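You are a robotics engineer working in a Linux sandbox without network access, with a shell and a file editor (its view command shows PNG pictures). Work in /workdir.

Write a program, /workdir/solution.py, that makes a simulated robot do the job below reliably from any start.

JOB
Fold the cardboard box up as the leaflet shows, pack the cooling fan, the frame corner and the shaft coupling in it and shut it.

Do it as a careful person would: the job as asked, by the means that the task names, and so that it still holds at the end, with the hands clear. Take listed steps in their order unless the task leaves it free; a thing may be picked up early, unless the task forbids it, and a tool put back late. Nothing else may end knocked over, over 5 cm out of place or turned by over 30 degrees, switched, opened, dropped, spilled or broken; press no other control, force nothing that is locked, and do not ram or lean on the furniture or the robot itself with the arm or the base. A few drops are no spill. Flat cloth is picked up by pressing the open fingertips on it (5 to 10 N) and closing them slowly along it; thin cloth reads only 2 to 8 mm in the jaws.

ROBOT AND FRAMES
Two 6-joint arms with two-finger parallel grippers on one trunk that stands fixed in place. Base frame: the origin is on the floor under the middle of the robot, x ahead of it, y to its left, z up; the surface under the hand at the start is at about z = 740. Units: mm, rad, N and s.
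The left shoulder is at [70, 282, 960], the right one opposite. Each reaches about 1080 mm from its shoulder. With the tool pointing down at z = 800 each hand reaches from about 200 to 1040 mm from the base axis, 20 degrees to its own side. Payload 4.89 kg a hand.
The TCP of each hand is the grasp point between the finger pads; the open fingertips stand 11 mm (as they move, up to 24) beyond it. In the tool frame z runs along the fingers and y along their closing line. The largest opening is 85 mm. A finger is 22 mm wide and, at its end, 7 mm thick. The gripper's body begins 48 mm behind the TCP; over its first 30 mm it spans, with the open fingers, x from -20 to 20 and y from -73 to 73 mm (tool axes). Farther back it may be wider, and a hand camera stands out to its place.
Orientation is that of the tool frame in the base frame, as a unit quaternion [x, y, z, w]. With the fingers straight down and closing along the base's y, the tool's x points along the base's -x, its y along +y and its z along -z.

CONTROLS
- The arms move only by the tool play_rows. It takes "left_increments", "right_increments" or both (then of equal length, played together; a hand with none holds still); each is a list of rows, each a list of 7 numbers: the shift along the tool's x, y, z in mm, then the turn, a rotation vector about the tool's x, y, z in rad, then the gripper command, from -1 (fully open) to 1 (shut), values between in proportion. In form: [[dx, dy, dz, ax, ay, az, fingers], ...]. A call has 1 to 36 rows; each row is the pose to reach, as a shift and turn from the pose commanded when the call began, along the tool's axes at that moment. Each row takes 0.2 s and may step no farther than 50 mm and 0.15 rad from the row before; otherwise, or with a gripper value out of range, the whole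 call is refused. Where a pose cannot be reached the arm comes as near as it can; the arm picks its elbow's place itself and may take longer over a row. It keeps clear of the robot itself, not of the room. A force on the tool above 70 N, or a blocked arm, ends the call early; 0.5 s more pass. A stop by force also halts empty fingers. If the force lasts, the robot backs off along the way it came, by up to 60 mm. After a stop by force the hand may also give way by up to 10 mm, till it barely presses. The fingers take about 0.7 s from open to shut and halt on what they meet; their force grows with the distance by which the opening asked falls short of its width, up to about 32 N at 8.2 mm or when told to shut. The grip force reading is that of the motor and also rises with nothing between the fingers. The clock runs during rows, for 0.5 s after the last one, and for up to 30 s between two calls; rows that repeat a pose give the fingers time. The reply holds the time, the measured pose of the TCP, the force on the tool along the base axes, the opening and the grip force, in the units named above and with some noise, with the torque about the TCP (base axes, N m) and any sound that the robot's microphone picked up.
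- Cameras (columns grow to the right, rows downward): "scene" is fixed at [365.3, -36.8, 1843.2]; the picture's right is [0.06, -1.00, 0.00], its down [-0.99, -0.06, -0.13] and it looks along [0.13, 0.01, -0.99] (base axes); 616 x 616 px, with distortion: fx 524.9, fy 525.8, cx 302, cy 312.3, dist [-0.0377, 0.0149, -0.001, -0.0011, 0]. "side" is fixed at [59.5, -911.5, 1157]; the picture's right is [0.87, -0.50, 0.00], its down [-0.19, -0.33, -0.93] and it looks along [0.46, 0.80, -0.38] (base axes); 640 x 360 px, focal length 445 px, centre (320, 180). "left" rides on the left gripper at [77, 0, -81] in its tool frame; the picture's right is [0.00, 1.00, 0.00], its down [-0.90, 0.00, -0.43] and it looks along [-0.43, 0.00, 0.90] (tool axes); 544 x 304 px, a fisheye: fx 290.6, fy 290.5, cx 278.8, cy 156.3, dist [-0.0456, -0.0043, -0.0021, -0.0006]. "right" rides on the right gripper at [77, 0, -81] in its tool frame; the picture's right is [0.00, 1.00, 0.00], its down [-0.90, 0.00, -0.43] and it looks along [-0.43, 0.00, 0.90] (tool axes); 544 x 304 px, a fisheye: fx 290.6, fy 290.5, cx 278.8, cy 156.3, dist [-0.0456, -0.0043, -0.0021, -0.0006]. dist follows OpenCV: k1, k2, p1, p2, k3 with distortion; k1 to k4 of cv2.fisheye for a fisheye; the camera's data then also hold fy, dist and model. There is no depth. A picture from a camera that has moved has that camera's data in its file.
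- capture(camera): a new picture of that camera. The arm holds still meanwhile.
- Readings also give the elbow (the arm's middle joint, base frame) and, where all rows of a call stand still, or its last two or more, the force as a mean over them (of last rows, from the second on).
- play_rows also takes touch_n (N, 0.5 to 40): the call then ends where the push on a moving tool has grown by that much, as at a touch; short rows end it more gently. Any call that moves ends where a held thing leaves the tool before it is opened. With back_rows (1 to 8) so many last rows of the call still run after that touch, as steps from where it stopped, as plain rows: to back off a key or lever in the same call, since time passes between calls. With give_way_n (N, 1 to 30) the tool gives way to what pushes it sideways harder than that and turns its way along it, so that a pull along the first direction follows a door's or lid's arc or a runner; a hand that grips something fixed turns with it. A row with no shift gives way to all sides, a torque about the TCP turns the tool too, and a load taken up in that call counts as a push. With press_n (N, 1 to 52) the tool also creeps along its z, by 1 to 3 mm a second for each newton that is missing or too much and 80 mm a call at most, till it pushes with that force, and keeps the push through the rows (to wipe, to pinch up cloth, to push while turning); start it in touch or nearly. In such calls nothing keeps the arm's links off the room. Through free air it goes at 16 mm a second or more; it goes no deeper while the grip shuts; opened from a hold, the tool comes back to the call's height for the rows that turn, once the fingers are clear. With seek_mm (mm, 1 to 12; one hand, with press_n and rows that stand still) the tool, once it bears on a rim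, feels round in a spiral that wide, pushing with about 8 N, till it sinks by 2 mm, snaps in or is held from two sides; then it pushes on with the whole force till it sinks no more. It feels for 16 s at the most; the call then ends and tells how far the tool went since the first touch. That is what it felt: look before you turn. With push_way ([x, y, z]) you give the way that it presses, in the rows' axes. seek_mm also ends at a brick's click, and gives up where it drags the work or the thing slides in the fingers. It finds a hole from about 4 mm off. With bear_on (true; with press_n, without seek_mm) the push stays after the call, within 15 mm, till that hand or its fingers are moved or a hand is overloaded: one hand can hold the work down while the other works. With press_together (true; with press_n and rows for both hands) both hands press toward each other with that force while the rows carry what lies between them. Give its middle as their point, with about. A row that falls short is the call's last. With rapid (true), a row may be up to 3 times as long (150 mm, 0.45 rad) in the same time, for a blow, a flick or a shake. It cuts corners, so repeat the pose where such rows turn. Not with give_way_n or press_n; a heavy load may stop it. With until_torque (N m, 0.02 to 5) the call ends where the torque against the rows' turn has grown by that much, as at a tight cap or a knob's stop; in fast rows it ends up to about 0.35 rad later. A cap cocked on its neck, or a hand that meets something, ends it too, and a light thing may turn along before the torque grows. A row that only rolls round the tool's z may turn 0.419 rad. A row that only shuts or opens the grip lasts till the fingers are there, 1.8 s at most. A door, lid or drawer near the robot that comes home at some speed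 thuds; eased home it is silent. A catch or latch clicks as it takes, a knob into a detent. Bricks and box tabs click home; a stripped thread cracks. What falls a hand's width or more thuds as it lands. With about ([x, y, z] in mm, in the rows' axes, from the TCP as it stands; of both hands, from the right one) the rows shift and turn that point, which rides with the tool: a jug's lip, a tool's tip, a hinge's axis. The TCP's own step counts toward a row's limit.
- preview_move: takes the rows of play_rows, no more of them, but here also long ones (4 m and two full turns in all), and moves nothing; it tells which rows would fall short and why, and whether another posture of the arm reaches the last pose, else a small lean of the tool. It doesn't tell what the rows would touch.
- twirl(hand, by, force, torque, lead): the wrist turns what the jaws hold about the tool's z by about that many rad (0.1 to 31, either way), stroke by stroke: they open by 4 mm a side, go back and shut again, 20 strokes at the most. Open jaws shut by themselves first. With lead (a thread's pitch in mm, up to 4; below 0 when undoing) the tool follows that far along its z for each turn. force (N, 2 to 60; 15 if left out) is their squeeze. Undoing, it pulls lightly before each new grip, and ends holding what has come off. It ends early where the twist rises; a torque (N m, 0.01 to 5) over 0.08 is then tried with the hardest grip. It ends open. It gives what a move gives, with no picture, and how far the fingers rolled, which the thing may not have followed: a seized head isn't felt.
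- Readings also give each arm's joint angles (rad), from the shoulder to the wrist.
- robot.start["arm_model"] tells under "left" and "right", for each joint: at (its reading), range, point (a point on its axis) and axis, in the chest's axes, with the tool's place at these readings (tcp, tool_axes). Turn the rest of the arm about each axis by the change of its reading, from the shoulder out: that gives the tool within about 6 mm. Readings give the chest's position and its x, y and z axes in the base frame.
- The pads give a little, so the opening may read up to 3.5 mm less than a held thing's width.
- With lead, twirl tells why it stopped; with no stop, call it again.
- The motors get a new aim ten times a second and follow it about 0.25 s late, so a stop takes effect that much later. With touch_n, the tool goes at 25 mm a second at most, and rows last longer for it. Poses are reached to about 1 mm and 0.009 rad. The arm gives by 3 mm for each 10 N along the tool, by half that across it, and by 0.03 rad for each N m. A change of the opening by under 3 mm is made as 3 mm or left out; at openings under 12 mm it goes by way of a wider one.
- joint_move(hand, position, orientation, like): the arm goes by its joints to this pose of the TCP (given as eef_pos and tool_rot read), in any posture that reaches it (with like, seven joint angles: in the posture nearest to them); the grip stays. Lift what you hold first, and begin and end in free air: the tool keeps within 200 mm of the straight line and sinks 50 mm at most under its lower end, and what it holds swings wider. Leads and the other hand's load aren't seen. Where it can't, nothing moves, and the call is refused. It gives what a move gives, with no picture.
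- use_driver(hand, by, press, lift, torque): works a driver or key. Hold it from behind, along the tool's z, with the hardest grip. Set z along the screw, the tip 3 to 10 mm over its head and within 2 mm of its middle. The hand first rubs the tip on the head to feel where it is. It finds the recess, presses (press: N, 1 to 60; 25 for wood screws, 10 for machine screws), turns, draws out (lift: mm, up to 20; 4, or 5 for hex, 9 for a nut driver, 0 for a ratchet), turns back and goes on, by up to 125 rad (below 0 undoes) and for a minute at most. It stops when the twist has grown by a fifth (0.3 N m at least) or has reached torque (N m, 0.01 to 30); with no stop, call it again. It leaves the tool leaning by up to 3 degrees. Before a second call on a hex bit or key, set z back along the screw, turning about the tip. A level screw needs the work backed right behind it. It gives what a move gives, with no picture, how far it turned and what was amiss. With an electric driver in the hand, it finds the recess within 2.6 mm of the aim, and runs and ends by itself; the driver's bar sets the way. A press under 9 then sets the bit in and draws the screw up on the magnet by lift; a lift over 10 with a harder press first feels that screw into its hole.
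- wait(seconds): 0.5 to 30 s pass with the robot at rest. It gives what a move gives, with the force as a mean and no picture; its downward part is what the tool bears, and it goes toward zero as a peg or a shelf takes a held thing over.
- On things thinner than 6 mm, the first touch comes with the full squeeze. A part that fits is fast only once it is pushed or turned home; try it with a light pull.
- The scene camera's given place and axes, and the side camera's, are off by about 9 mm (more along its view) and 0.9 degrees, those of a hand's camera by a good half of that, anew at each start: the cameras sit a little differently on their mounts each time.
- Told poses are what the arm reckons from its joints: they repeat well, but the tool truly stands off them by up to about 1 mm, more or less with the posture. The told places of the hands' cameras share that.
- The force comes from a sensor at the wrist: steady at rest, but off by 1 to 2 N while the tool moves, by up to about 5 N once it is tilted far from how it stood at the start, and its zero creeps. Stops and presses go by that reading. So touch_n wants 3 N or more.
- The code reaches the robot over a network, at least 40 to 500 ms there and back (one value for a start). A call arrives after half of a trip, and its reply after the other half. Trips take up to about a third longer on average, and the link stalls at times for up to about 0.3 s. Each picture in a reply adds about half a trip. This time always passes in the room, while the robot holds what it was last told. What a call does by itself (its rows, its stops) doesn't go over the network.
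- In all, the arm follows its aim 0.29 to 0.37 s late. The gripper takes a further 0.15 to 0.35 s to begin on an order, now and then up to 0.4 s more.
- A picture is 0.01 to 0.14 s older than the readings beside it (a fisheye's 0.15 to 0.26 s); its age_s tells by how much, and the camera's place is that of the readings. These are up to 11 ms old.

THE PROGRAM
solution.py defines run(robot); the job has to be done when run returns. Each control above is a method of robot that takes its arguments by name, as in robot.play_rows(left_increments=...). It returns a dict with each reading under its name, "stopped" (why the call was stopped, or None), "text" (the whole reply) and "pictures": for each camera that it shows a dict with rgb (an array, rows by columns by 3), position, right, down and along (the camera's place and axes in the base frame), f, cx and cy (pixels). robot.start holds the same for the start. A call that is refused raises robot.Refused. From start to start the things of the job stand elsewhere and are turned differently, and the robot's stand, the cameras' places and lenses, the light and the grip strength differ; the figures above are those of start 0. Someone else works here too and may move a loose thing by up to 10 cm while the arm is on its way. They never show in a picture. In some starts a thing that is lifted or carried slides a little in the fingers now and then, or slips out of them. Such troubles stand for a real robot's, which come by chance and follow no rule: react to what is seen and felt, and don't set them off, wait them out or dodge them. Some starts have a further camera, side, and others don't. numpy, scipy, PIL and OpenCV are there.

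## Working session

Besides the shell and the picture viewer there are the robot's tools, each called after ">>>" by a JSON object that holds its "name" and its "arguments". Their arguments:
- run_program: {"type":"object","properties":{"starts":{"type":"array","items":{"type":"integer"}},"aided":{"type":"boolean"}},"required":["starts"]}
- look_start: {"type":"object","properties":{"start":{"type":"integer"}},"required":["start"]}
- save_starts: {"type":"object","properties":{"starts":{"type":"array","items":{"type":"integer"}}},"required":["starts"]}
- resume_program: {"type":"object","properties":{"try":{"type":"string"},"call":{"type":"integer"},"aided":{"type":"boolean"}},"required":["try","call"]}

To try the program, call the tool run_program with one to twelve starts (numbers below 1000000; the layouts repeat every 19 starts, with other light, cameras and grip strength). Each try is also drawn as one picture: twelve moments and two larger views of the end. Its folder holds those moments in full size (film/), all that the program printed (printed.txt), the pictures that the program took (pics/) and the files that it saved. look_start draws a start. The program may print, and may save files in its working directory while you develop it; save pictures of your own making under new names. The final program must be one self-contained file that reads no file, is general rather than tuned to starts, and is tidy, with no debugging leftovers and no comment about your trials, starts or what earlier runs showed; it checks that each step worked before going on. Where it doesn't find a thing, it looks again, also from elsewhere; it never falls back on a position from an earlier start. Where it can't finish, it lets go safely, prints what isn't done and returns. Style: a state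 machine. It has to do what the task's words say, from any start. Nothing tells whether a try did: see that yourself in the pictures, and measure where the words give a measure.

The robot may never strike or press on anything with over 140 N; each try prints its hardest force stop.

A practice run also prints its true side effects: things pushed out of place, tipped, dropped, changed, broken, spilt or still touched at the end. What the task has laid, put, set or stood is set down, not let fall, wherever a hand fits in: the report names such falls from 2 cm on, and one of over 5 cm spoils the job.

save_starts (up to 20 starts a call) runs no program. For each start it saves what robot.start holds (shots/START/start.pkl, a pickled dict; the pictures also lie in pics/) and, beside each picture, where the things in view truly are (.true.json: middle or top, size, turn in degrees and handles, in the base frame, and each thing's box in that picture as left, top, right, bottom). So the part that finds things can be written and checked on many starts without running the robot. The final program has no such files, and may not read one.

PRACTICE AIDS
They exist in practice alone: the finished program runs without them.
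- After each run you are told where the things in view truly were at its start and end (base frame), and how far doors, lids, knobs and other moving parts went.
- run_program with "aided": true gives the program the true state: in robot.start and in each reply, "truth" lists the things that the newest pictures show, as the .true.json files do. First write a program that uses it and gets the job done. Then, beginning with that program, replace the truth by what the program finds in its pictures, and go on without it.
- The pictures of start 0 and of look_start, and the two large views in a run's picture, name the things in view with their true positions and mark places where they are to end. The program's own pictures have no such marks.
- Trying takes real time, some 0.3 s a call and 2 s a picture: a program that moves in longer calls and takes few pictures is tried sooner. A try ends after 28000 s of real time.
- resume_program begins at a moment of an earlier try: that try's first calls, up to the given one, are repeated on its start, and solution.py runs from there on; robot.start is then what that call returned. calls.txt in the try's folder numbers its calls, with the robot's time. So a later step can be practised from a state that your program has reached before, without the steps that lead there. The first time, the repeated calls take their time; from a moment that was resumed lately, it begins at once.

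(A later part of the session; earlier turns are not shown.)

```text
start 7: the program ran to its end; ended at 18 s after 13 calls; force stops 0; side effects: none; picture: runs/025_start7/film.png
truly, at the start (base frame, mm): cardboard box middle [423.0, -250.0, 741.0], turned 155.0 degrees; cooling fan middle [356.0, 69.0, 758.0], turned 140.0 degrees; cardboard box inside top [423.0, -251.0, 743.0], turned 155.0 degrees; frame corner middle [417.0, 128.0, 762.0], turned 126.0 degrees; shaft coupling middle [478.0, 187.0, 763.0], turned 134.0 degrees; cardboard box leaflet middle [743.0, -226.0, 873.0], turned -88.0 degrees; cardboard box left side middle [536.0, -302.0, 741.0], turned to 0.0 degrees (shut 90.0, open 0.0); cardboard box left front ear middle [581.0, -205.0, 741.0], turned to -0.0 degrees (shut 90.0, open 0.0); cardboard box left back ear middle [490.0, -400.0, 741.0], turned to 0.0 degrees (shut 90.0, open 0.0); cardboard box front wall middle [470.0, -151.0, 741.0], turned to -0.0 degrees (shut 90.0, open 0.0); cardboard box wall top middle [483.0, -123.0, 741.0], turned to -0.0 degrees (shut 90.0, open 0.0); cardboard box inner wall middle [496.0, -95.0, 741.0], turned to -0.0 degrees (shut 90.0, open 0.0); cardboard box back wall middle [377.0, -349.0, 741.0], turned to -0.0 degrees (shut 90.0, open 0.0); cardboard box left lid wing middle [434.0, -494.0, 741.0], turned to 0.0 degrees (shut 90.0, open 0.0); cardboard box right side middle [311.0, -197.0, 741.0], turned to 0.0 degrees (shut 90.0, open 0.0); cardboard box right front ear middle [357.0, -100.0, 741.0], turned to -0.0 degrees (shut 90.0, open 0.0)
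truly, at the end (base frame, mm): cardboard box middle [423.0, -250.0, 741.0], turned 155.0 degrees; cooling fan middle [356.0, 69.0, 758.0], turned 140.0 degrees; cardboard box inside top [423.0, -251.0, 743.0], turned 155.0 degrees; frame corner middle [417.0, 128.0, 762.0], turned 126.0 degrees; shaft coupling middle [478.0, 187.0, 763.0], turned 134.0 degrees; spares board middle [417.0, 128.0, 744.0], turned 134.0 degrees; cardboard box right front ear middle [357.0, -100.0, 741.0], turned to -0.0 degrees (shut 90.0, open 0.0); cardboard box inner wall middle [496.0, -95.0, 741.0], turned to -0.0 degrees (shut 90.0, open 0.0); cardboard box wall top middle [483.0, -123.0, 741.0], turned to -0.0 degrees (shut 90.0, open 0.0); cardboard box front wall middle [470.0, -151.0, 741.0], turned to -0.0 degrees (shut 90.0, open 0.0); cardboard box left lid wing middle [434.0, -494.0, 741.0], turned to 0.0 degrees (shut 90.0, open 0.0); cardboard box right side middle [311.0, -197.0, 741.0], turned to 0.0 degrees (shut 90.0, open 0.0); cardboard box lid flap middle [291.0, -533.0, 741.0], turned to 0.0 degrees (shut 90.0, open 0.0); cardboard box lid middle [333.0, -443.0, 741.0], turned to 0.0 degrees (shut 90.0, open 0.0); cardboard box left back ear middle [490.0, -400.0, 741.0], turned to 0.0 degrees (shut 90.0, open 0.0); cardboard box left front ear middle [581.0, -205.0, 741.0], turned to -0.0 degrees (shut 90.0, open 0.0)
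truly, parts that move: cardboard box left side turns from 90 (shut) to 0 (open) degrees: 0 at the start, 0 to 0 on the way, 0 at the end; cardboard box left front ear turns from 90 (shut) to 0 (open) degrees: -0 at the start, -0 to -0 on the way, -0 at the end; cardboard box left back ear turns from 90 (shut) to 0 (open) degrees: 0 at the start, 0 to 0 on the way, 0 at the end; cardboard box front wall turns from 90 (shut) to 0 (open) degrees: -0 at the start, -0 to -0 on the way, -0 at the end; cardboard box wall top turns from 90 (shut) to 0 (open) degrees: -0 at the start, -0 to -0 on the way, -0 at the end; cardboard box inner wall turns from 90 (shut) to 0 (open) degrees: -0 at the start, -0 to -0 on the way, -0 at the end; cardboard box back wall turns from 90 (shut) to 0 (open) degrees: -0 at the start, -0 to -0 on the way, -0 at the end; cardboard box left lid wing turns from 90 (shut) to 0 (open) degrees: 0 at the start, 0 to 0 on the way, 0 at the end

start 8: the program ran to its end; ended at 17 s after 13 calls; force stops 0; side effects: none; picture: runs/025_start8/film.png
truly, at the start (base frame, mm): cardboard box middle [431.0, -305.0, 741.0], turned -145.0 degrees; cooling fan middle [339.0, 105.0, 758.0], turned 86.0 degrees; cardboard box inside top [432.0, -306.0, 743.0], turned -145.0 degrees; frame corner middle [422.0, 89.0, 762.0], turned 72.0 degrees; shaft coupling middle [506.0, 74.0, 763.0], turned 80.0 degrees; cardboard box left lid wing middle [647.0, -418.0, 741.0], turned to 0.0 degrees (shut 90.0, open 0.0); cardboard box lid middle [552.0, -480.0, 741.0], turned to 0.0 degrees (shut 90.0, open 0.0); cardboard box lid flap middle [609.0, -562.0, 741.0], turned to 0.0 degrees (shut 90.0, open 0.0); cardboard box left back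 ear middle [594.0, -323.0, 741.0], turned to 0.0 degrees (shut 90.0, open 0.0); cardboard box back wall middle [493.0, -395.0, 741.0], turned to -0.0 degrees (shut 90.0, open 0.0); cardboard box leaflet middle [797.0, -274.0, 873.0], turned -92.0 degrees; cardboard box right lid wing middle [461.0, -547.0, 741.0], turned to 0.0 degrees (shut 90.0, open 0.0); spares board middle [422.0, 89.0, 744.0], turned 80.0 degrees; cardboard box right back ear middle [390.0, -464.0, 741.0], turned to 0.0 degrees (shut 90.0, open 0.0); cardboard box left side middle [533.0, -234.0, 741.0], turned to 0.0 degrees (shut 90.0, open 0.0); cardboard box left front ear middle [471.0, -146.0, 741.0], turned to -0.0 degrees (shut 90.0, open 0.0)
truly, at the end (base frame, mm): cardboard box middle [431.0, -305.0, 741.0], turned -145.0 degrees; cooling fan middle [339.0, 105.0, 758.0], turned 86.0 degrees; cardboard box inside top [432.0, -306.0, 743.0], turned -145.0 degrees; frame corner middle [422.0, 89.0, 762.0], turned 72.0 degrees; shaft coupling middle [506.0, 74.0, 763.0], turned 80.0 degrees; spares board middle [422.0, 89.0, 744.0], turned 80.0 degrees; cardboard box left front ear middle [471.0, -146.0, 741.0], turned to -0.0 degrees (shut 90.0, open 0.0); cardboard box inner wall middle [333.0, -165.0, 741.0], turned to 0.0 degrees (shut 90.0, open 0.0); cardboard box wall top middle [351.0, -190.0, 741.0], turned to -0.0 degrees (shut 90.0, open 0.0); cardboard box front wall middle [368.0, -215.0, 741.0], turned to -0.0 degrees (shut 90.0, open 0.0); cardboard box right lid wing middle [461.0, -547.0, 741.0], turned to 0.0 degrees (shut 90.0, open 0.0); cardboard box right back ear middle [390.0, -464.0, 741.0], turned to 0.0 degrees (shut 90.0, open 0.0); cardboard box left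 side middle [533.0, -234.0, 741.0], turned to 0.0 degrees (shut 90.0, open 0.0); cardboard box lid middle [552.0, -480.0, 741.0], turned to 0.0 degrees (shut 90.0, open 0.0); cardboard box back wall middle [493.0, -395.0, 741.0], turned to -0.0 degrees (shut 90.0, open 0.0); cardboard box right side middle [329.0, -376.0, 741.0], turned to 0.0 degrees (shut 90.0, open 0.0)
truly, parts that move: cardboard box left lid wing turns from 90 (shut) to 0 (open) degrees: 0 at the start, 0 to 0 on the way, 0 at the end; cardboard box lid turns from 90 (shut) to 0 (open) degrees: 0 at the start, 0 to 0 on the way, 0 at the end; cardboard box lid flap turns from 90 (shut) to 0 (open) degrees: 0 at the start, 0 to 0 on the way, 0 at the end; cardboard box left back ear turns from 90 (shut) to 0 (open) degrees: 0 at the start, 0 to 0 on the way, 0 at the end; cardboard box back wall turns from 90 (shut) to 0 (open) degrees: -0 at the start, -0 to -0 on the way, -0 at the end; cardboard box right lid wing turns from 90 (shut) to 0 (open) degrees: 0 at the start, 0 to 0 on the way, 0 at the end; cardboard box right back ear turns from 90 (shut) to 0 (open) degrees: 0 at the start, 0 to 0 on the way, 0 at the end; cardboard box left side turns from 90 (shut) to 0 (open) degrees: 0 at the start, 0 to 0 on the way, 0 at the end

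start 9: the program ran to its end; ended at 19 s after 13 calls; force stops 0; side effects: none; picture: runs/025_start9/film.png
truly, at the start (base frame, mm): cardboard box middle [420.0, -55.0, 741.0], turned -179.0 degrees; cooling fan middle [543.0, 267.0, 758.0], turned -118.0 degrees; cardboard box inside top [420.0, -57.0, 743.0], turned -179.0 degrees; frame corner middle [472.0, 315.0, 762.0], turned -132.0 degrees; shaft coupling middle [402.0, 363.0, 763.0], turned -124.0 degrees; cardboard box leaflet middle [707.0, -160.0, 873.0], turned -89.0 degrees; cardboard box left side middle [544.0, -52.0, 741.0], turned to 0.0 degrees (shut 90.0, open 0.0); cardboard box left front ear middle [541.0, 56.0, 741.0], turned to -0.0 degrees (shut 90.0, open 0.0); cardboard box left back ear middle [547.0, -160.0, 741.0], turned to 0.0 degrees (shut 90.0, open 0.0); spares board middle [472.0, 315.0, 744.0], turned -124.0 degrees; cardboard box front wall middle [417.0, 54.0, 741.0], turned to -0.0 degrees (shut 90.0, open 0.0); cardboard box wall top middle [416.0, 85.0, 741.0], turned to -0.0 degrees (shut 90.0, open 0.0); cardboard box inner wall middle [415.0, 115.0, 741.0], turned to -0.0 degrees (shut 90.0, open 0.0); cardboard box back wall middle [423.0, -164.0, 741.0], turned to -0.0 degrees (shut 90.0, open 0.0); cardboard box left lid wing middle [539.0, -269.0, 741.0], turned to 0.0 degrees (shut 90.0, open 0.0); cardboard box right side middle [296.0, -58.0, 741.0], turned to 0.0 degrees (shut 90.0, open 0.0)
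truly, at the end (base frame, mm): cardboard box middle [420.0, -55.0, 741.0], turned -179.0 degrees; cooling fan middle [543.0, 267.0, 758.0], turned -118.0 degrees; cardboard box inside top [420.0, -57.0, 743.0], turned -179.0 degrees; frame corner middle [472.0, 315.0, 762.0], turned -132.0 degrees; shaft coupling middle [402.0, 363.0, 763.0], turned -124.0 degrees; spares board middle [472.0, 315.0, 744.0], turned -124.0 degrees; cardboard box inner wall middle [415.0, 115.0, 741.0], turned to -0.0 degrees (shut 90.0, open 0.0); cardboard box wall top middle [416.0, 85.0, 741.0], turned to -0.0 degrees (shut 90.0, open 0.0); cardboard box front wall middle [417.0, 54.0, 741.0], turned to -0.0 degrees (shut 90.0, open 0.0); cardboard box left front ear middle [541.0, 56.0, 741.0], turned to -0.0 degrees (shut 90.0, open 0.0); cardboard box right front ear middle [293.0, 49.0, 741.0], turned to -0.0 degrees (shut 90.0, open 0.0); cardboard box lid flap middle [428.0, -368.0, 741.0], turned to 0.0 degrees (shut 90.0, open 0.0); cardboard box left side middle [544.0, -52.0, 741.0], turned to 0.0 degrees (shut 90.0, open 0.0); yellow cloth middle [559.0, -731.0, 761.0], its own corners [[502.0, -795.0, 741.0], [477.0, -728.0, 741.0], [632.0, -740.0, 741.0], [608.0, -845.0, 742.0]], 24% lying open; cardboard box right side middle [296.0, -58.0, 741.0], turned to 0.0 degrees (shut 90.0, open 0.0); cardboard box lid middle [425.0, -268.0, 741.0], turned to 0.0 degrees (shut 90.0, open 0.0)
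truly, parts that move: cardboard box left side turns from 90 (shut) to 0 (open) degrees: 0 at the start, 0 to 0 on the way, 0 at the end; cardboard box left front ear turns from 90 (shut) to 0 (open) degrees: -0 at the start, -0 to -0 on the way, -0 at the end; cardboard box left back ear turns from 90 (shut) to 0 (open) degrees: 0 at the start, 0 to 0 on the way, 0 at the end; cardboard box front wall turns from 90 (shut) to 0 (open) degrees: -0 at the start, -0 to -0 on the way, -0 at the end; cardboard box wall top turns from 90 (shut) to 0 (open) degrees: -0 at the start, -0 to -0 on the way, -0 at the end; cardboard box inner wall turns from 90 (shut) to 0 (open) degrees: -0 at the start, -0 to -0 on the way, -0 at the end; cardboard box back wall turns from 90 (shut) to 0 (open) degrees: -0 at the start, -0 to -0 on the way, -0 at the end; cardboard box left lid wing turns from 90 (shut) to 0 (open) degrees: 0 at the start, 0 to 0 on the way, 0 at the end

start 10: the program ran to its end; ended at 22 s after 13 calls; force stops 0; side effects: none; picture: runs/025_start10/film.png
truly, at the start (base frame, mm): cardboard box middle [459.0, -273.0, 741.0], turned -158.0 degrees; cooling fan middle [399.0, 22.0, 758.0], turned 153.0 degrees; cardboard box inside top [460.0, -275.0, 743.0], turned -158.0 degrees; frame corner middle [446.0, 92.0, 762.0], turned 139.0 degrees; shaft coupling middle [493.0, 163.0, 763.0], turned 147.0 degrees; cardboard box back wall middle [501.0, -374.0, 741.0], turned to -0.0 degrees (shut 90.0, open 0.0); cardboard box left back ear middle [615.0, -326.0, 741.0], turned to 0.0 degrees (shut 90.0, open 0.0); cardboard box left side middle [574.0, -226.0, 741.0], turned to 0.0 degrees (shut 90.0, open 0.0); cardboard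 box lid middle [540.0, -471.0, 741.0], turned to 0.0 degrees (shut 90.0, open 0.0); cardboard box left lid wing middle [646.0, -431.0, 741.0], turned to 0.0 degrees (shut 90.0, open 0.0); cardboard box right back ear middle [385.0, -420.0, 741.0], turned to 0.0 degrees (shut 90.0, open 0.0); cardboard box front wall middle [418.0, -172.0, 741.0], turned to -0.0 degrees (shut 90.0, open 0.0); spares board middle [446.0, 92.0, 744.0], turned 147.0 degrees; cardboard box right side middle [344.0, -320.0, 741.0], turned to 0.0 degrees (shut 90.0, open 0.0); cardboard box left front ear middle [533.0, -127.0, 741.0], turned to -0.0 degrees (shut 90.0, open 0.0); cardboard box wall top middle [406.0, -144.0, 741.0], turned to -0.0 degrees (shut 90.0, open 0.0)
truly, at the end (base frame, mm): cardboard box middle [459.0, -273.0, 741.0], turned -158.0 degrees; cooling fan middle [399.0, 22.0, 758.0], turned 153.0 degrees; cardboard box inside top [460.0, -275.0, 743.0], turned -158.0 degrees; frame corner middle [446.0, 92.0, 762.0], turned 139.0 degrees; shaft coupling middle [493.0, 163.0, 763.0], turned 147.0 degrees; spares board middle [446.0, 92.0, 744.0], turned 147.0 degrees; cardboard box inner wall middle [395.0, -115.0, 741.0], turned to 0.0 degrees (shut 90.0, open 0.0); cardboard box left front ear middle [533.0, -127.0, 741.0], turned to -0.0 degrees (shut 90.0, open 0.0); cardboard box wall top middle [406.0, -144.0, 741.0], turned to -0.0 degrees (shut 90.0, open 0.0); cardboard box front wall middle [418.0, -172.0, 741.0], turned to -0.0 degrees (shut 90.0, open 0.0); cardboard box right lid wing middle [437.0, -517.0, 741.0], turned to 0.0 degrees (shut 90.0, open 0.0); cardboard box left side middle [574.0, -226.0, 741.0], turned to 0.0 degrees (shut 90.0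, open 0.0); cardboard box right front ear middle [304.0, -221.0, 741.0], turned to -0.0 degrees (shut 90.0, open 0.0); cardboard box right back ear middle [385.0, -420.0, 741.0], turned to 0.0 degrees (shut 90.0, open 0.0); cardboard box lid middle [540.0, -471.0, 741.0], turned to 0.0 degrees (shut 90.0, open 0.0); cardboard box lid flap middle [578.0, -563.0, 741.0], turned to 0.0 degrees (shut 90.0, open 0.0)
truly, parts that move: cardboard box back wall turns from 90 (shut) to 0 (open) degrees: -0 at the start, -0 to -0 on the way, -0 at the end; cardboard box left back ear turns from 90 (shut) to 0 (open) degrees: 0 at the start, 0 to 0 on the way, 0 at the end; cardboard box left side turns from 90 (shut) to 0 (open) degrees: 0 at the start, 0 to 0 on the way, 0 at the end; cardboard box lid turns from 90 (shut) to 0 (open) degrees: 0 at the start, 0 to 0 on the way, 0 at the end; cardboard box left lid wing turns from 90 (shut) to 0 (open) degrees: 0 at the start, 0 to 0 on the way, 0 at the end; cardboard box right back ear turns from 90 (shut) to 0 (open) degrees: 0 at the start, 0 to 0 on the way, 0 at the end; cardboard box front wall turns from 90 (shut) to 0 (open) degrees: -0 at the start, -0 to -0 on the way, -0 at the end; cardboard box right side turns from 90 (shut) to 0 (open) degrees: 0 at the start, 0 to 0 on the way, 0 at the end
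```

```bash
cd /workdir; grep -H '>>' runs/025*/log.txt | cut -c1-200; ls runs/025_start0/pics
```

```text
runs/025_start10/log.txt:   >> the left forearm leant on something, up to 36 N | stopped in row 10 (left hand): the arm was blocked (forearm on something outside); the commanded pose is now the measur
runs/025_start3/log.txt:   >> the left forearm leant on something, up to 31 N | stopped in row 10 (left hand): the arm was blocked; the commanded pose is now the measured one
runs/025_start3/log.txt:   >> the left forearm leant on something, up to 12 N
runs/025_start3/log.txt:   >> the left forearm leant on something, up to 13 N
runs/025_start3/log.txt:   >> the left forearm leant on something, up to 11 N
runs/025_start7/log.txt:   >> the left forearm leant on something, up to 29 N | stopped in row 9 (left hand): the arm was blocked (forearm on something outside); the commanded pose is now the measured
runs/025_start7/log.txt:   >> the left forearm leant on something, up to 14 N
runs/025_start7/log.txt:   >> the left forearm leant on something, up to 12 N
runs/025_start7/log.txt:   >> the left forearm leant on something, up to 11 N
runs/025_start8/log.txt:   >> the left forearm leant on something, up to 49 N | stopped in row 11 (left hand): the arm was blocked (forearm on something outside); the commanded pose is now the measure
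000_left.json
000_left.png
000_right.json
000_right.png
000_scene.json
000_scene.png
000_side.json
000_side.png
002_scene.json
002_scene.png
004_right.json
004_right.png
007_right.json
007_right.png
009_right.json
009_right.png
010_left.json
010_left.png
013_left.json
013_left.png
015_left.json
015_left.png
```

```bash
cd /workdir; ls; ls dev runs | head -80; cat dev/lib.py
```

```text
dev
geo.py
lay.py
lib0.py
mk.sh
mont.py
ortho.py
pics
pr.sh
runs
shots
solution.py
start0
tmp
truth.py
dev:
e1.py
e10.py
e2.py
e3.py
e4.py
e5.py
e6.py
e7.py
e8.py
e9.py
lay.txt
lib.py

runs:
002_start0
003_start0
004_start0
005_start0
006_start0
007_start5
008_start5
009_start5
010_start5
011_start18
011_start5
012_start5
013_start5
014_start5
015_start5
016_start5
017_start5
018_start5
019_start5
020_start5
021_start5
022_start5
023_start5
024_start5
025_start0
025_start1
025_start10
025_start2
025_start3
025_start4
025_start6
025_start7
025_start8
025_start9
import numpy as np, cv2, time, re
from scipy.spatial.transform import Rotation as Rot
np.set_printoptions(precision=1,suppress=True,linewidth=200)
H=('left','right')
_log=open('log.txt','w',buffering=1)
def print(*a):
    _log.write(' '.join(str(x) for x in a)+'\n')
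def unit(v):
    v=np.asarray(v,float); return v/np.linalg.norm(v)
def rot(ax,deg):
    if isinstance(ax,str): ax=np.eye(3)['xyz'.index(ax)]
    return Rot.from_rotvec(unit(ax)*np.radians(deg)).as_matrix()
DOWN=np.diag([-1.,1.,-1.])
def tipz(w):
    # fingertip reach beyond the TCP for opening w
    y=36.8-(85-w)/2
    return 11+np.sqrt(57.4**2-y*y)-np.sqrt(57.4**2-36.8**2)
def gcmd(w): return float(np.clip(1-2*w/85,-1,1))
class Arms:
    def __init__(s,robot):
        s.robot=robot; s.last=robot.start; s.p={}; s.R={}; s.w={}
        for h in H:
            s.sync(h); s.w[h]=s.last[h+'_width']
            if s.w[h]<2: s.w[h]=0
            if s.w[h]>83: s.w[h]=85
        s.calls=0; s.seen={}; s.B=np.eye(3); s.o=np.zeros(3); s.T={}
        s.upd(s.last)
    def upd(s,r):
        for t in r.get('truth') or []: s.T[t['name'].replace('cardboard box ','')]=t
    def setbox(s,x,y,th):
        s.o=np.array([x,y,740.]); s.B=rot('z',th)
    def sync(s,h):
        s.p[h]=np.array(s.last[h+'_eef_pos']); s.R[h]=Rot.from_quat(s.last[h+'_tool_rot']).as_matrix()
    def tip(s,h,meas=False):
        if meas:
            p=np.array(s.last[h+'_eef_pos']); R=Rot.from_quat(s.last[h+'_tool_rot']).as_matrix()
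        else: p,R=s.p[h],s.R[h]
        return s.B.T@(p+R[:,2]*tipz(s.w[h])-s.o)
    def ori(s,h): return s.B.T@s.R[h]
    def force(s,h): return s.B.T@np.array(s.last[h+'_contact_force'])
    def expand(s,h,wps,step):
        # wps: (tip, R, w[, n]) in box frame -> list of base TCP poses
        out=[]; t0=s.tip(h); R0=s.ori(h); w0=s.w[h]
        for wp in wps:
            wp=list(wp)+[None]*(4-len(wp))
            t1=t0 if wp[0] is None else np.array(wp[0],float); R1=R0 if wp[1] is None else wp[1]; w1=w0 if wp[2] is None else wp[2]
            a=Rot.from_matrix(R0.T@R1).as_rotvec()
            n=max(wp[3] or 1,int(np.ceil(max(np.linalg.norm(t1-t0)/step,np.linalg.norm(a)/.13))))
            for k in range(1,n+1):
                R=s.B@R0@Rot.from_rotvec(a*k/n).as_matrix(); w=w0+(w1-w0)*k/n
                out.append((s.o+s.B@(t0+(t1-t0)*k/n)-R[:,2]*tipz(w),R,w1))
            t0,R0,w0=t1,R1,w1
        return out
    def play(s,left=None,right=None,step=35,**kw):
        P={h:s.expand(h,w,step) for h,w in(('left',left),('right',right)) if w}
        n=max(len(v) for v in P.values())
        for h in P: P[h]+= [P[h][-1]]*(n-len(P[h]))
        i=0
        while i<n:
            args={}
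            for h in P:
                args[h+'_increments']=[[float(x) for x in(*(s.R[h].T@(p-s.p[h])),*Rot.from_matrix(s.R[h].T@R).as_rotvec(),gcmd(w))] for p,R,w in P[h][i:i+36]]
            r=s.robot.play_rows(**args,**kw); s.last=r; s.upd(r); s.calls+=1
            m=re.search(r'stopped in row (\d+)',r['text']); k=int(m.group(1)) if m else min(36,n-i)
            for h in P:
                s.p[h],s.R[h],s.w[h]=P[h][i+k-1]
                if r['stopped'] or 'press_n' in kw or 'give_way_n' in kw or 'out of reach' in r['text']: s.sync(h)
            extra=[l for l in r['text'].split('\n') if not l.startswith(('left_','right_','chest','time_s','left joints','right joints','stops so far'))]
            if extra: print('   >>',' | '.join(extra).replace('the force on the tool changed by as much as was asked; the commanded pose now lies on the row\'s line, as far along as the tool got','touch'))
            if r['stopped'] and 'held thing left' in r['text']: i+=max(k-1,1); continue
            if r['stopped']: break
            i+=36
        return r
    def go(s,h,tip=None,R=None,w=None,n=None,**kw):
        return s.play(**{h:[(tip,R,w,n)]},**kw)
    def cap(s,*cams):
        for c in cams:
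            r=s.robot.capture(camera=c); s.upd(r); s.calls+=1
        return r
    def show(s,msg='',parts=None):
        T={t['name'].replace('cardboard box ',''):t for t in s.last.get('truth') or []}
        a={n:t['now'] for n,t in T.items() if 'now' in t and abs(t['now']-s.seen.get(n,0))>0.7}; s.seen.update(a)
        b=T.get('cardboard box')
        print(f"#{s.calls} {s.last['time_s']:.0f}s {msg}",*[f"{h[0].upper()} {s.tip(h,True)} F{s.force(h)} w{s.last[h+'_width']:.0f}" for h in H],a,(b['centre'],b['yaw'],b['tilt']) if b else '')
def cs(a): return np.cos(np.radians(a)),np.sin(np.radians(a))
ZZ=np.array([0,0,1.])
def hold(A,h,n=35):
    pw=[float(x) for x in A.R[h].T@np.array([0,0,-1.])]
    return A.go(h,None,n=10,press_n=n,bear_on=True,push_way=pw)
def lean(u,deg):
    # body of the tool displaced towards u
    return rot(np.cross(ZZ,u),deg)
STILL=(None,None,None,3)
def way(A,h,v): return [float(x) for x in A.ori(h).T@unit(v)]

def truthbox(A):
    """box pose from the aid"""
    b=A.T['cardboard box']; c=np.array(b['centre'][:2]); th=(b['yaw'])%360-180
    return c[0],c[1],th
XX=np.array([1.,0,0]); YY=np.array([0,1.,0])
CROSS={'left':rot('z',-90)@DOWN,'right':rot('z',90)@DOWN}
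SIDE={'left':1,'right':-1}
def holdR(h,deg=35): return lean(YY*SIDE[h],deg)@DOWN
def press(A,h,n=45,rows=6):
    return A.go(h,None,n=rows,press_n=n,bear_on=True,push_way=way(A,h,-ZZ))
class Panel:
    """hinge at u*d, length L, pushed by the pad of the outer finger"""
    def __init__(s,A,h,name,u,d,L,off,R,W=30):
        s.A=A; s.h=h; s.u=np.array(u,float); s.d=d; s.L=L; s.off=np.array(off,float); s.R=R; s.W=W; s.name=name
    def pose(s,x,z,phi=0):
        R=lean(s.u,phi); return (s.u*(s.d+x)+s.off+[0,0,z]-R@s.u*s.W/2,R@s.R,s.W)
    def pad(s):
        y=s.A.ori(s.h)[:,1]; p=s.A.tip(s.h,True)+y*s.W/2*np.sign(y@s.u)
        return p@s.u-s.d,p[2]
    def play(s,wp,**kw): return s.A.play(**{s.h:wp},**kw)
    def crease(s,amax=32,N=16,R=None):
        A=s.A; L=s.L; R=R or L
        s.play([s.pose(L+7,40,8),s.pose(L+7,7,8)+(3,)]); A.show('low')
        s.play([s.pose(L+7,-7,8)],touch_n=3,step=2); A.sync(s.h); s.zt=zt=s.pad()[1]; A.show(f'touched {zt:.1f}')
        s.play([s.pose(L+4,zt,8),STILL],press_n=N,push_way=way(A,s.h,-s.u)); A.show('pre')
        x0,z0=s.pad(); d=.33*N; r=R-d
        s.edge=x0+d
        s.play([s.pose(x0-r+r*cs(a)[0],z0+r*cs(a)[1],8) for a in np.linspace(0,amax,7)[1:]]); A.show(f'lifted edge {s.edge:.1f}')
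        x,z=s.pad()
        s.play([s.pose(x+d+6,z,8),s.pose(L+8,z*.6,14),s.pose(L+8,zt+6,20),s.pose(L+8,zt+2.5,20),STILL]); A.show('back')
    def at(s,a,r):
        c,sn=cs(a)
        if a<=90:
            phi=np.interp(a,[30,90],[20,0])
            return s.pose((s.L-np.interp(a,[0,30,60,90],[3,3,6,0]))*c+1.5*sn,1.5+s.L*sn-np.interp(a,[10,30,60,90],[7,7,11,s.L-r]),phi)
        return s.pose(r*c+1.5*sn,1.5+r*sn-1.5*c)
    def fold(s,b,r=44,dwell=10):
        A=s.A
        s.play([s.pose(s.L-3,s.zt+2,20)+(2,)]+[s.at(a,r) for a in (15,22,30,40,50,60,70,80,90)]+[STILL]); A.show('at 90')
        s.play([s.at(a,r) for a in np.linspace(90,b,7)[1:]]+[(None,None,None,dwell)]); A.show(f'at {b}')
        s.play([s.at(a,r) for a in np.linspace(b,90,5)[1:]]+[s.pose(15,r+2),s.pose(15,90)]); A.show('off')
def ear(A,h,sx,sy,top=158,dwell=5):
    r=45; z=41
    def pose(e,w,z=z):
        c,sn=cs(e)
        return (np.array([sx*(96.5-r*sn),sy*(78.2+r*c),z]),rot('z',sx*sy*(e-90))@DOWN,w)
    A.play(**{h:[pose(-22,45,90),pose(-22,45)+(3,),pose(-22,0)+(1,),STILL]},step=40); A.show('gripped')
    A.play(**{h:[pose(e,0) for e in np.linspace(-22,top,26)[1:]]+[(None,None,None,dwell)]}); A.show('turned')
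    A.play(**{h:[pose(e,0) for e in np.linspace(top,90,11)[1:]]+[pose(90,25)+(1,),STILL,pose(90,25,90)+(2,)]}); A.show('off')
def front_up(A,h='left'):
    P=Panel(A,h,'inner wall',YY,140,58,[0,0,0],DOWN)
    P.crease(amax=42,N=13,R=64)
    def at(y,z,phi): return P.pose(y-140,z,phi)
    path=[(194,11,20),(191,22,20),(184,35,20),(170,50,20),(151,69,14),(130,85,7),(107,95,0),(82,98,0)]
    P.play([at(195.5,P.zt+2,20)+(2,)]+[at(*p) for p in path[:3]]+[STILL]); A.show('chain 1')
    P.play([at(*p) for p in path[3:]]+[STILL]); A.show('chain up')
    P.play([at(62,94,0),at(48,82,0),at(42,68,0),STILL]); A.show('chain over')
    P.play([at(48,82,0),at(62,94,0),at(82,102,0),at(105,108,0),at(120,125,0),STILL]); A.show('released')
def front_down(A,h='left'):
    def at(y,z,phi,w):
        R=lean(YY,phi); return (np.array([0,y,z])+R@YY*w/2,R@DOWN,w)
    A.play(**{h:[at(150,125,20,60),at(148,82,20,60)+(3,),at(120,85,20,60),at(92,85,20,60),at(68,78,20,60),STILL]}); A.show('peg 1')
    A.play(**{h:[at(58,72,20,60),at(52,64,20,60),STILL]}); A.show('peg 2')
    A.play(**{h:[at(50,58,14,34)+(4,),STILL]}); A.show('peg 3')
    A.play(**{h:[at(52,40,5,33)+(3,),at(52,18,0,32)+(4,),STILL]}); A.show('peg 4')
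    A.cap('left','right')
    A.play(**{h:[([0,78.2,16],DOWN,18,3),STILL]}); A.show('peg 5')
    A.play(**{h:[([0,78.2,14],DOWN,0,3),STILL]}); A.show('peg 6')
    A.play(**{h:[([0,78.2,14],DOWN,40,3),STILL]}); A.show('open')
    A.cap('left','right')
def swap(A,holder,point,R,worker,wps,n=45):
    """worker leaves its hold and goes along wps, holder comes to press at point"""
    point=np.array(point,float); t=A.tip(worker)
    A.play(**{worker:[(t+ZZ*25,None,None,2),(np.array([t[0],t[1]+20*SIDE[worker],100]),None,None,2)]+wps+[(None,None,None,2)],
      holder:[(np.r_[A.tip(holder)[:2],100],None,None,2),(np.r_[point[:2],100]+YY*40*SIDE[holder],R,0,8),(point+ZZ*30,R,0,3),(point+ZZ*10,R,0,2),(None,None,None,2)]},step=45)
    A.sync(worker); A.sync(holder)
    press(A,holder,n); A.show('held')
def rx(deg): return rot('x',deg)
def chain(b,a,s,d):
    """point on the lid: back wall angle b, lid angle a, s along the lid, d towards its inner side -> (Y,z)"""
    y=-81.5-55.2*cs(b)[0]; z=1.5+55.2*cs(b)[1]; c,sn=cs(a+b)
    return y-s*c+d*sn, z+s*sn+d*c
def grip_front(A,extra={}):
    A.play(left=[([0,78.2,95],DOWN,40),STILL,([0,78.2,35],DOWN,40,3),([0,78.2,35],DOWN,0,1),STILL,STILL],**extra); A.show('grip wall')
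def move(A,x,y,th=0):
    A.setbox(x,y,th)
    A.play(left=[([0,78.2,35],DOWN,0,10),STILL,(None,None,35,1),STILL,([0,78.2,100],DOWN,35)]); A.show('moved')

def hold_rim(A,n=15,right=None):
    R=holdR('left',45)
    A.play(left=[([0,95,100],R,0),([0,84,70],R,0,2),([0,83,63],R,0,2),STILL],right=right,step=45); A.sync('left'); press(A,'left',n); A.show('held rim')
def wing_pose(b,w,up=0,a=0):
    y,z=chain(b,a,95+up*.8,18+up); return ([89.5,y,z],rx(-b-a)@lean(-YY,55)@CROSS['right'],w)
def push_pose(b,a,gap=0,s0=70):
    e=a+b; lam=np.interp(e,[37,65,105,180],[75,60,50,25]); y,z=chain(b,a,s0,-1.5-gap-7*abs(cs(lam+e-90)[0]))
    return ([0,y,z],lean(-YY,lam)@DOWN,0)
def wing_pose(b,w,up=0,a=0):
    y,z=chain(b,a,85+up*.7,18+up); return ([89.5,y,z],rx(-b-a)@lean(-YY,47)@CROSS['left'],w)
def cup_pose(a,p1=55,dz=38,gap=0):
    U=np.array(chain(90,a,p1,-1.5-gap)); D=np.array([-83.-gap,dz]); v=U-D; m=(U+D)/2
    return ([0,m[0],m[1]],lean(-YY,np.degrees(np.arctan2(v[1],v[0])))@DOWN,float(np.hypot(*v)))
def front_pose(y,z,lam=28,w=60):
    c,sn=cs(lam); return ([0,y+11*c,z-11*sn],lean(YY,lam)@CROSS['left'],w)
def flap_pt(a,f,d,gap=0):
    c,sn=cs(f); return chain(90,a,153.1+d*c+(1.5+gap)*sn,d*sn-(1.5+gap)*c)
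def preview(A,**hands):
    args={}
    for h,wps in hands.items():
        rows=[]
        for wp in wps:
            R=A.B@wp[1]; p=A.o+A.B@np.array(wp[0],float)-R[:,2]*tipz(wp[2])
            rows.append([float(x) for x in(*(A.R[h].T@(p-A.p[h])),*Rot.from_matrix(A.R[h].T@R).as_rotvec(),gcmd(wp[2]))])
        args[h+'_increments']=rows
    return A.robot.preview_move(**args)
```

```bash
cd /workdir; cat dev/e10.py; cat runs/025_start3/log.txt | head -40; cat mk.sh pr.sh mont.py truth.py
```

```text
def run(robot):
    A=Arms(robot); A.o=np.array([0,0,740.])
    l,r=A.tip('left'),A.tip('right')
    A.play(left=[([l[0],l[1],330],None,85),([420,520,330],DOWN,85)],right=[([r[0]-20,r[1],330],None,85),([420,-540,330],DOWN,85)],step=48)
    A.cap('scene'); A.show('parked')
    x,y,th=truthbox(A); c=np.array([x,y,0])+rot('z',th)@[0,-70,0]
    def view(c,psi,z):
        R=rot('z',psi)@DOWN; p=c+R[:,0]*60; p[0]=max(p[0],400); return ([p[0],p[1],z],R,85)
    A.play(right=[view(c,-70,240)],step=48); A.cap('right')
    A.play(right=[view(c,70,240)],step=48); A.cap('right')
    A.play(right=[view(c,0,240)],left=[view(c+[0,340,0],0,240)],step=48); A.cap('right','left'); A.show('looked')
    b=np.array(A.T['spares board']['centre'])-[0,0,744]
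    A.play(left=[view(b,0,170)],right=[([420,-540,330],DOWN,85)],step=48); A.cap('left'); A.show('board')
    b=np.array(A.T['frame corner']['centre'])*[1,1,0]
    A.play(left=[(b+[0,0,90],DOWN,85)],step=48); A.cap('left'); A.show('board')
   >> the left forearm leant on something, up to 31 N | stopped in row 10 (left hand): the arm was blocked; the commanded pose is now the measured one
#2 3s parked L [426.3 507.  330.9] F[-0.1  0.3 -0.1] w85 R [ 419.8 -539.6  329.7] F[-0.4 -0.2  1. ] w85 {} ([506.0, -252.0, 741.0], -158.0, 0)
   >> the left forearm leant on something, up to 12 N
   >> the left forearm leant on something, up to 13 N
   >> the left forearm leant on something, up to 11 N
#9 16s looked L [472.8  23.6 240.9] F[-0.2  0.  -0.1] w85 R [ 472.  -317.1  240.4] F[-0.7  0.6  0.4] w85 {} ([506.0, -252.0, 741.0], -158.0, 0)
#11 19s board L [490.2 154.9 171.1] F[-0.2 -0.5  0. ] w85 R [ 420.  -539.5  330.5] F[-0.3  1.   0.8] w85 {} ([506.0, -252.0, 741.0], -158.0, 0)
#13 21s board L [549.8 155.2  90.6] F[ 0.  -0.3  0.1] w85 R [ 420.1 -539.6  330.5] F[-0.7  1.1  0.2] w85 {} ([506.0, -252.0, 741.0], -158.0, 0)
#!/bin/bash
cat /workdir/dev/lib.py "$@" > /workdir/solution.py
#!/bin/bash
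d=$(ls -d /workdir/runs/* | tail -${1:-1} | head -1); cat $d/log.txt; tail -5 $d/printed.txt
#!/usr/bin/env python3
import sys,glob,cv2,numpy as np,os,json
# usage: mont.py run(or -1) pattern [cols] [scale] [from] [to]
runs=sorted(glob.glob('/workdir/runs/*'))
a=sys.argv
run=runs[int(a[1])] if a[1].startswith('-') else [r for r in runs if os.path.basename(r).startswith(a[1])][0]
pats=a[2].split(','); cols=int(a[3]) if len(a)>3 else 3; W=int(a[4]) if len(a)>4 else 640
fs=sorted(f for p in pats for f in glob.glob(f'{run}/pics/*{p}*.png') if not os.path.basename(f).startswith('000'))
fs=fs[int(a[5]) if len(a)>5 else 0:int(a[6]) if len(a)>6 else None]
ims=[]
for f in fs:
    im=cv2.imread(f)
    if 'scene' in f or 'side' in f:
        c=json.load(open(f[:-4]+'.json'))
        try: ctr=np.array([t for t in json.load(open(f'/workdir/shots/{int(run.split("start")[1].split("_")[0])%19}/pics/000_scene.true.json'))['things'] if t['name']=='cardboard box'][0]['centre'])
        except Exception as e: ctr=np.array([440,-190,740.])
        if os.environ.get('CTR'): ctr=np.array(eval(os.environ['CTR']),float)
        d=ctr+[0,0,40]-np.array(c['position']); z=d@c['along']; u=c['cx']+c['f']*(d@c['right'])/z; v=c['cy']+c['f']*(d@c['down'])/z
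        hw=c['f']*float(os.environ.get('HW',270))/z; s=W/(2*hw)
        im=cv2.warpAffine(im,np.array([[s,0,W/2-s*u],[0,s,W*.33-s*v]]),(W,int(W*.66)),flags=cv2.INTER_CUBIC)
    else:
        im=cv2.resize(im[::-1,::-1],(W,int(W*304/544)),interpolation=cv2.INTER_CUBIC); im=np.vstack([im,np.zeros((int(W*.66)-im.shape[0],W,3),np.uint8)])
    im=np.clip((im/255.)**.8*255,0,255).astype(np.uint8)
    cv2.putText(im,os.path.basename(f)[:-4],(5,18),0,.55,(0,255,255),1); ims.append(im)
while len(ims)%cols: ims.append(ims[0]*0)
cv2.imwrite('/workdir/tmp/a.png',np.vstack([np.hstack(ims[i:i+cols]) for i in range(0,len(ims),cols)]))
print(run,len(fs))
import json,glob,numpy as np,pickle,cv2
def things(s):
    T={}
    for f in glob.glob(f'/workdir/shots/{s}/pics/*.true.json'):
        for t in json.load(open(f))['things']: T[t['name']]=t
    return T
def start(s): return pickle.load(open(f'/workdir/shots/{s}/start.pkl','rb'))
def project(c,P):
    d=np.asarray(P,float)-np.array(c['position']); x=d@np.array(c['right']); y=d@np.array(c['down']); z=d@np.array(c['along'])
    if c.get('model')=='fisheye':
        r=np.hypot(x,y); t=np.arctan2(r,z); k=c['dist']; td=t*(1+k[0]*t**2+k[1]*t**4+k[2]*t**6+k[3]*t**8); s=td/np.maximum(r,1e-9); a,b=x*s,y*s
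    else:
        a,b=x/z,y/z
        if 'dist' in c:
            k1,k2,p1,p2,k3=c['dist']; r2=a*a+b*b; g=1+k1*r2+k2*r2**2+k3*r2**3
            a,b=a*g+2*p1*a*b+p2*(r2+2*a*a),b*g+p1*(r2+2*b*b)+2*p2*a*b
    return np.stack([c['cx']+c['f']*a,c['cy']+c.get('fy',c['f'])*b],-1)
```

```bash
cd /workdir; for s in 7 8 10; do head -3 runs/025_start$s/log.txt | cut -c1-250; done; ls runs/025_start3 runs/025_start3/film runs/025_start3/pics; cat runs/025_start3/calls.txt | cut -c1-200 | head
```

```text
   >> the left forearm leant on something, up to 29 N | stopped in row 9 (left hand): the arm was blocked (forearm on something outside); the commanded pose is now the measured one
#2 2s parked L [431.9 504.9 329.7] F[-0.1  0.2  0. ] w85 R [ 447.3 -489.9  330.2] F[-0.6  0.   0. ] w85 {} ([423.0, -250.0, 741.0], 155.0, 0)
   >> the left forearm leant on something, up to 14 N
   >> the left forearm leant on something, up to 49 N | stopped in row 11 (left hand): the arm was blocked (forearm on something outside); the commanded pose is now the measured one
#2 4s parked L [449.2 414.4 330.1] F[0.2 0.  0.3] w85 R [ 419.2 -539.5  330.3] F[-0.2 -0.4 -0.1] w85 {} ([431.0, -305.0, 741.0], -145.0, 0)
#9 14s looked L [410.7 -22.5 239.9] F[-0.4  0.1 -0.2] w85 R [ 411.1 -362.4  240. ] F[-0.2 -0.3 -0.4] w85 {} ([431.0, -305.0, 741.0], -145.0, 0)
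   >> the left forearm leant on something, up to 36 N | stopped in row 10 (left hand): the arm was blocked (forearm on something outside); the commanded pose is now the measured one
#2 4s parked L [423.7 495.5 329.7] F[0.7 0.6 0.3] w85 R [ 419.8 -538.2  330.5] F[ 0.  -0.1 -0.2] w85 {} ([459.0, -273.0, 741.0], -158.0, 0)
#9 16s looked L [424.7   1.8 239.8] F[-0.8  0.8  0.5] w85 R [ 424.7 -338.3  240.2] F[ 0.  -0.3  0.2] w85 {} ([459.0, -273.0, 741.0], -158.0, 0)
runs/025_start3:
calls.txt
film
film.png
log.txt
pics
printed.txt
solution.py

runs/025_start3/film:
00_0s.png
01_0s.png
02_3s.png
03_3s.png
04_3s.png
05_12s.png
06_12s.png
07_19s.png
08_19s.png
09_19s.png
10_21s.png
11_21s.png

runs/025_start3/pics:
000_left.json
000_left.png
000_right.json
000_right.png
000_scene.json
000_scene.png
000_side.json
000_side.png
002_scene.json
002_scene.png
004_right.json
004_right.png
007_right.json
007_right.png
009_right.json
009_right.png
010_left.json
010_left.png
013_left.json
013_left.png
015_left.json
015_left.png
1 3.0 s play_rows
2 3.3 s capture
3 6.4 s play_rows
4 6.9 s capture
5 11.8 s play_rows
6 12.1 s capture
7 15.5 s play_rows
8 15.9 s capture
9 16.3 s capture
10 18.6 s play_rows
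```

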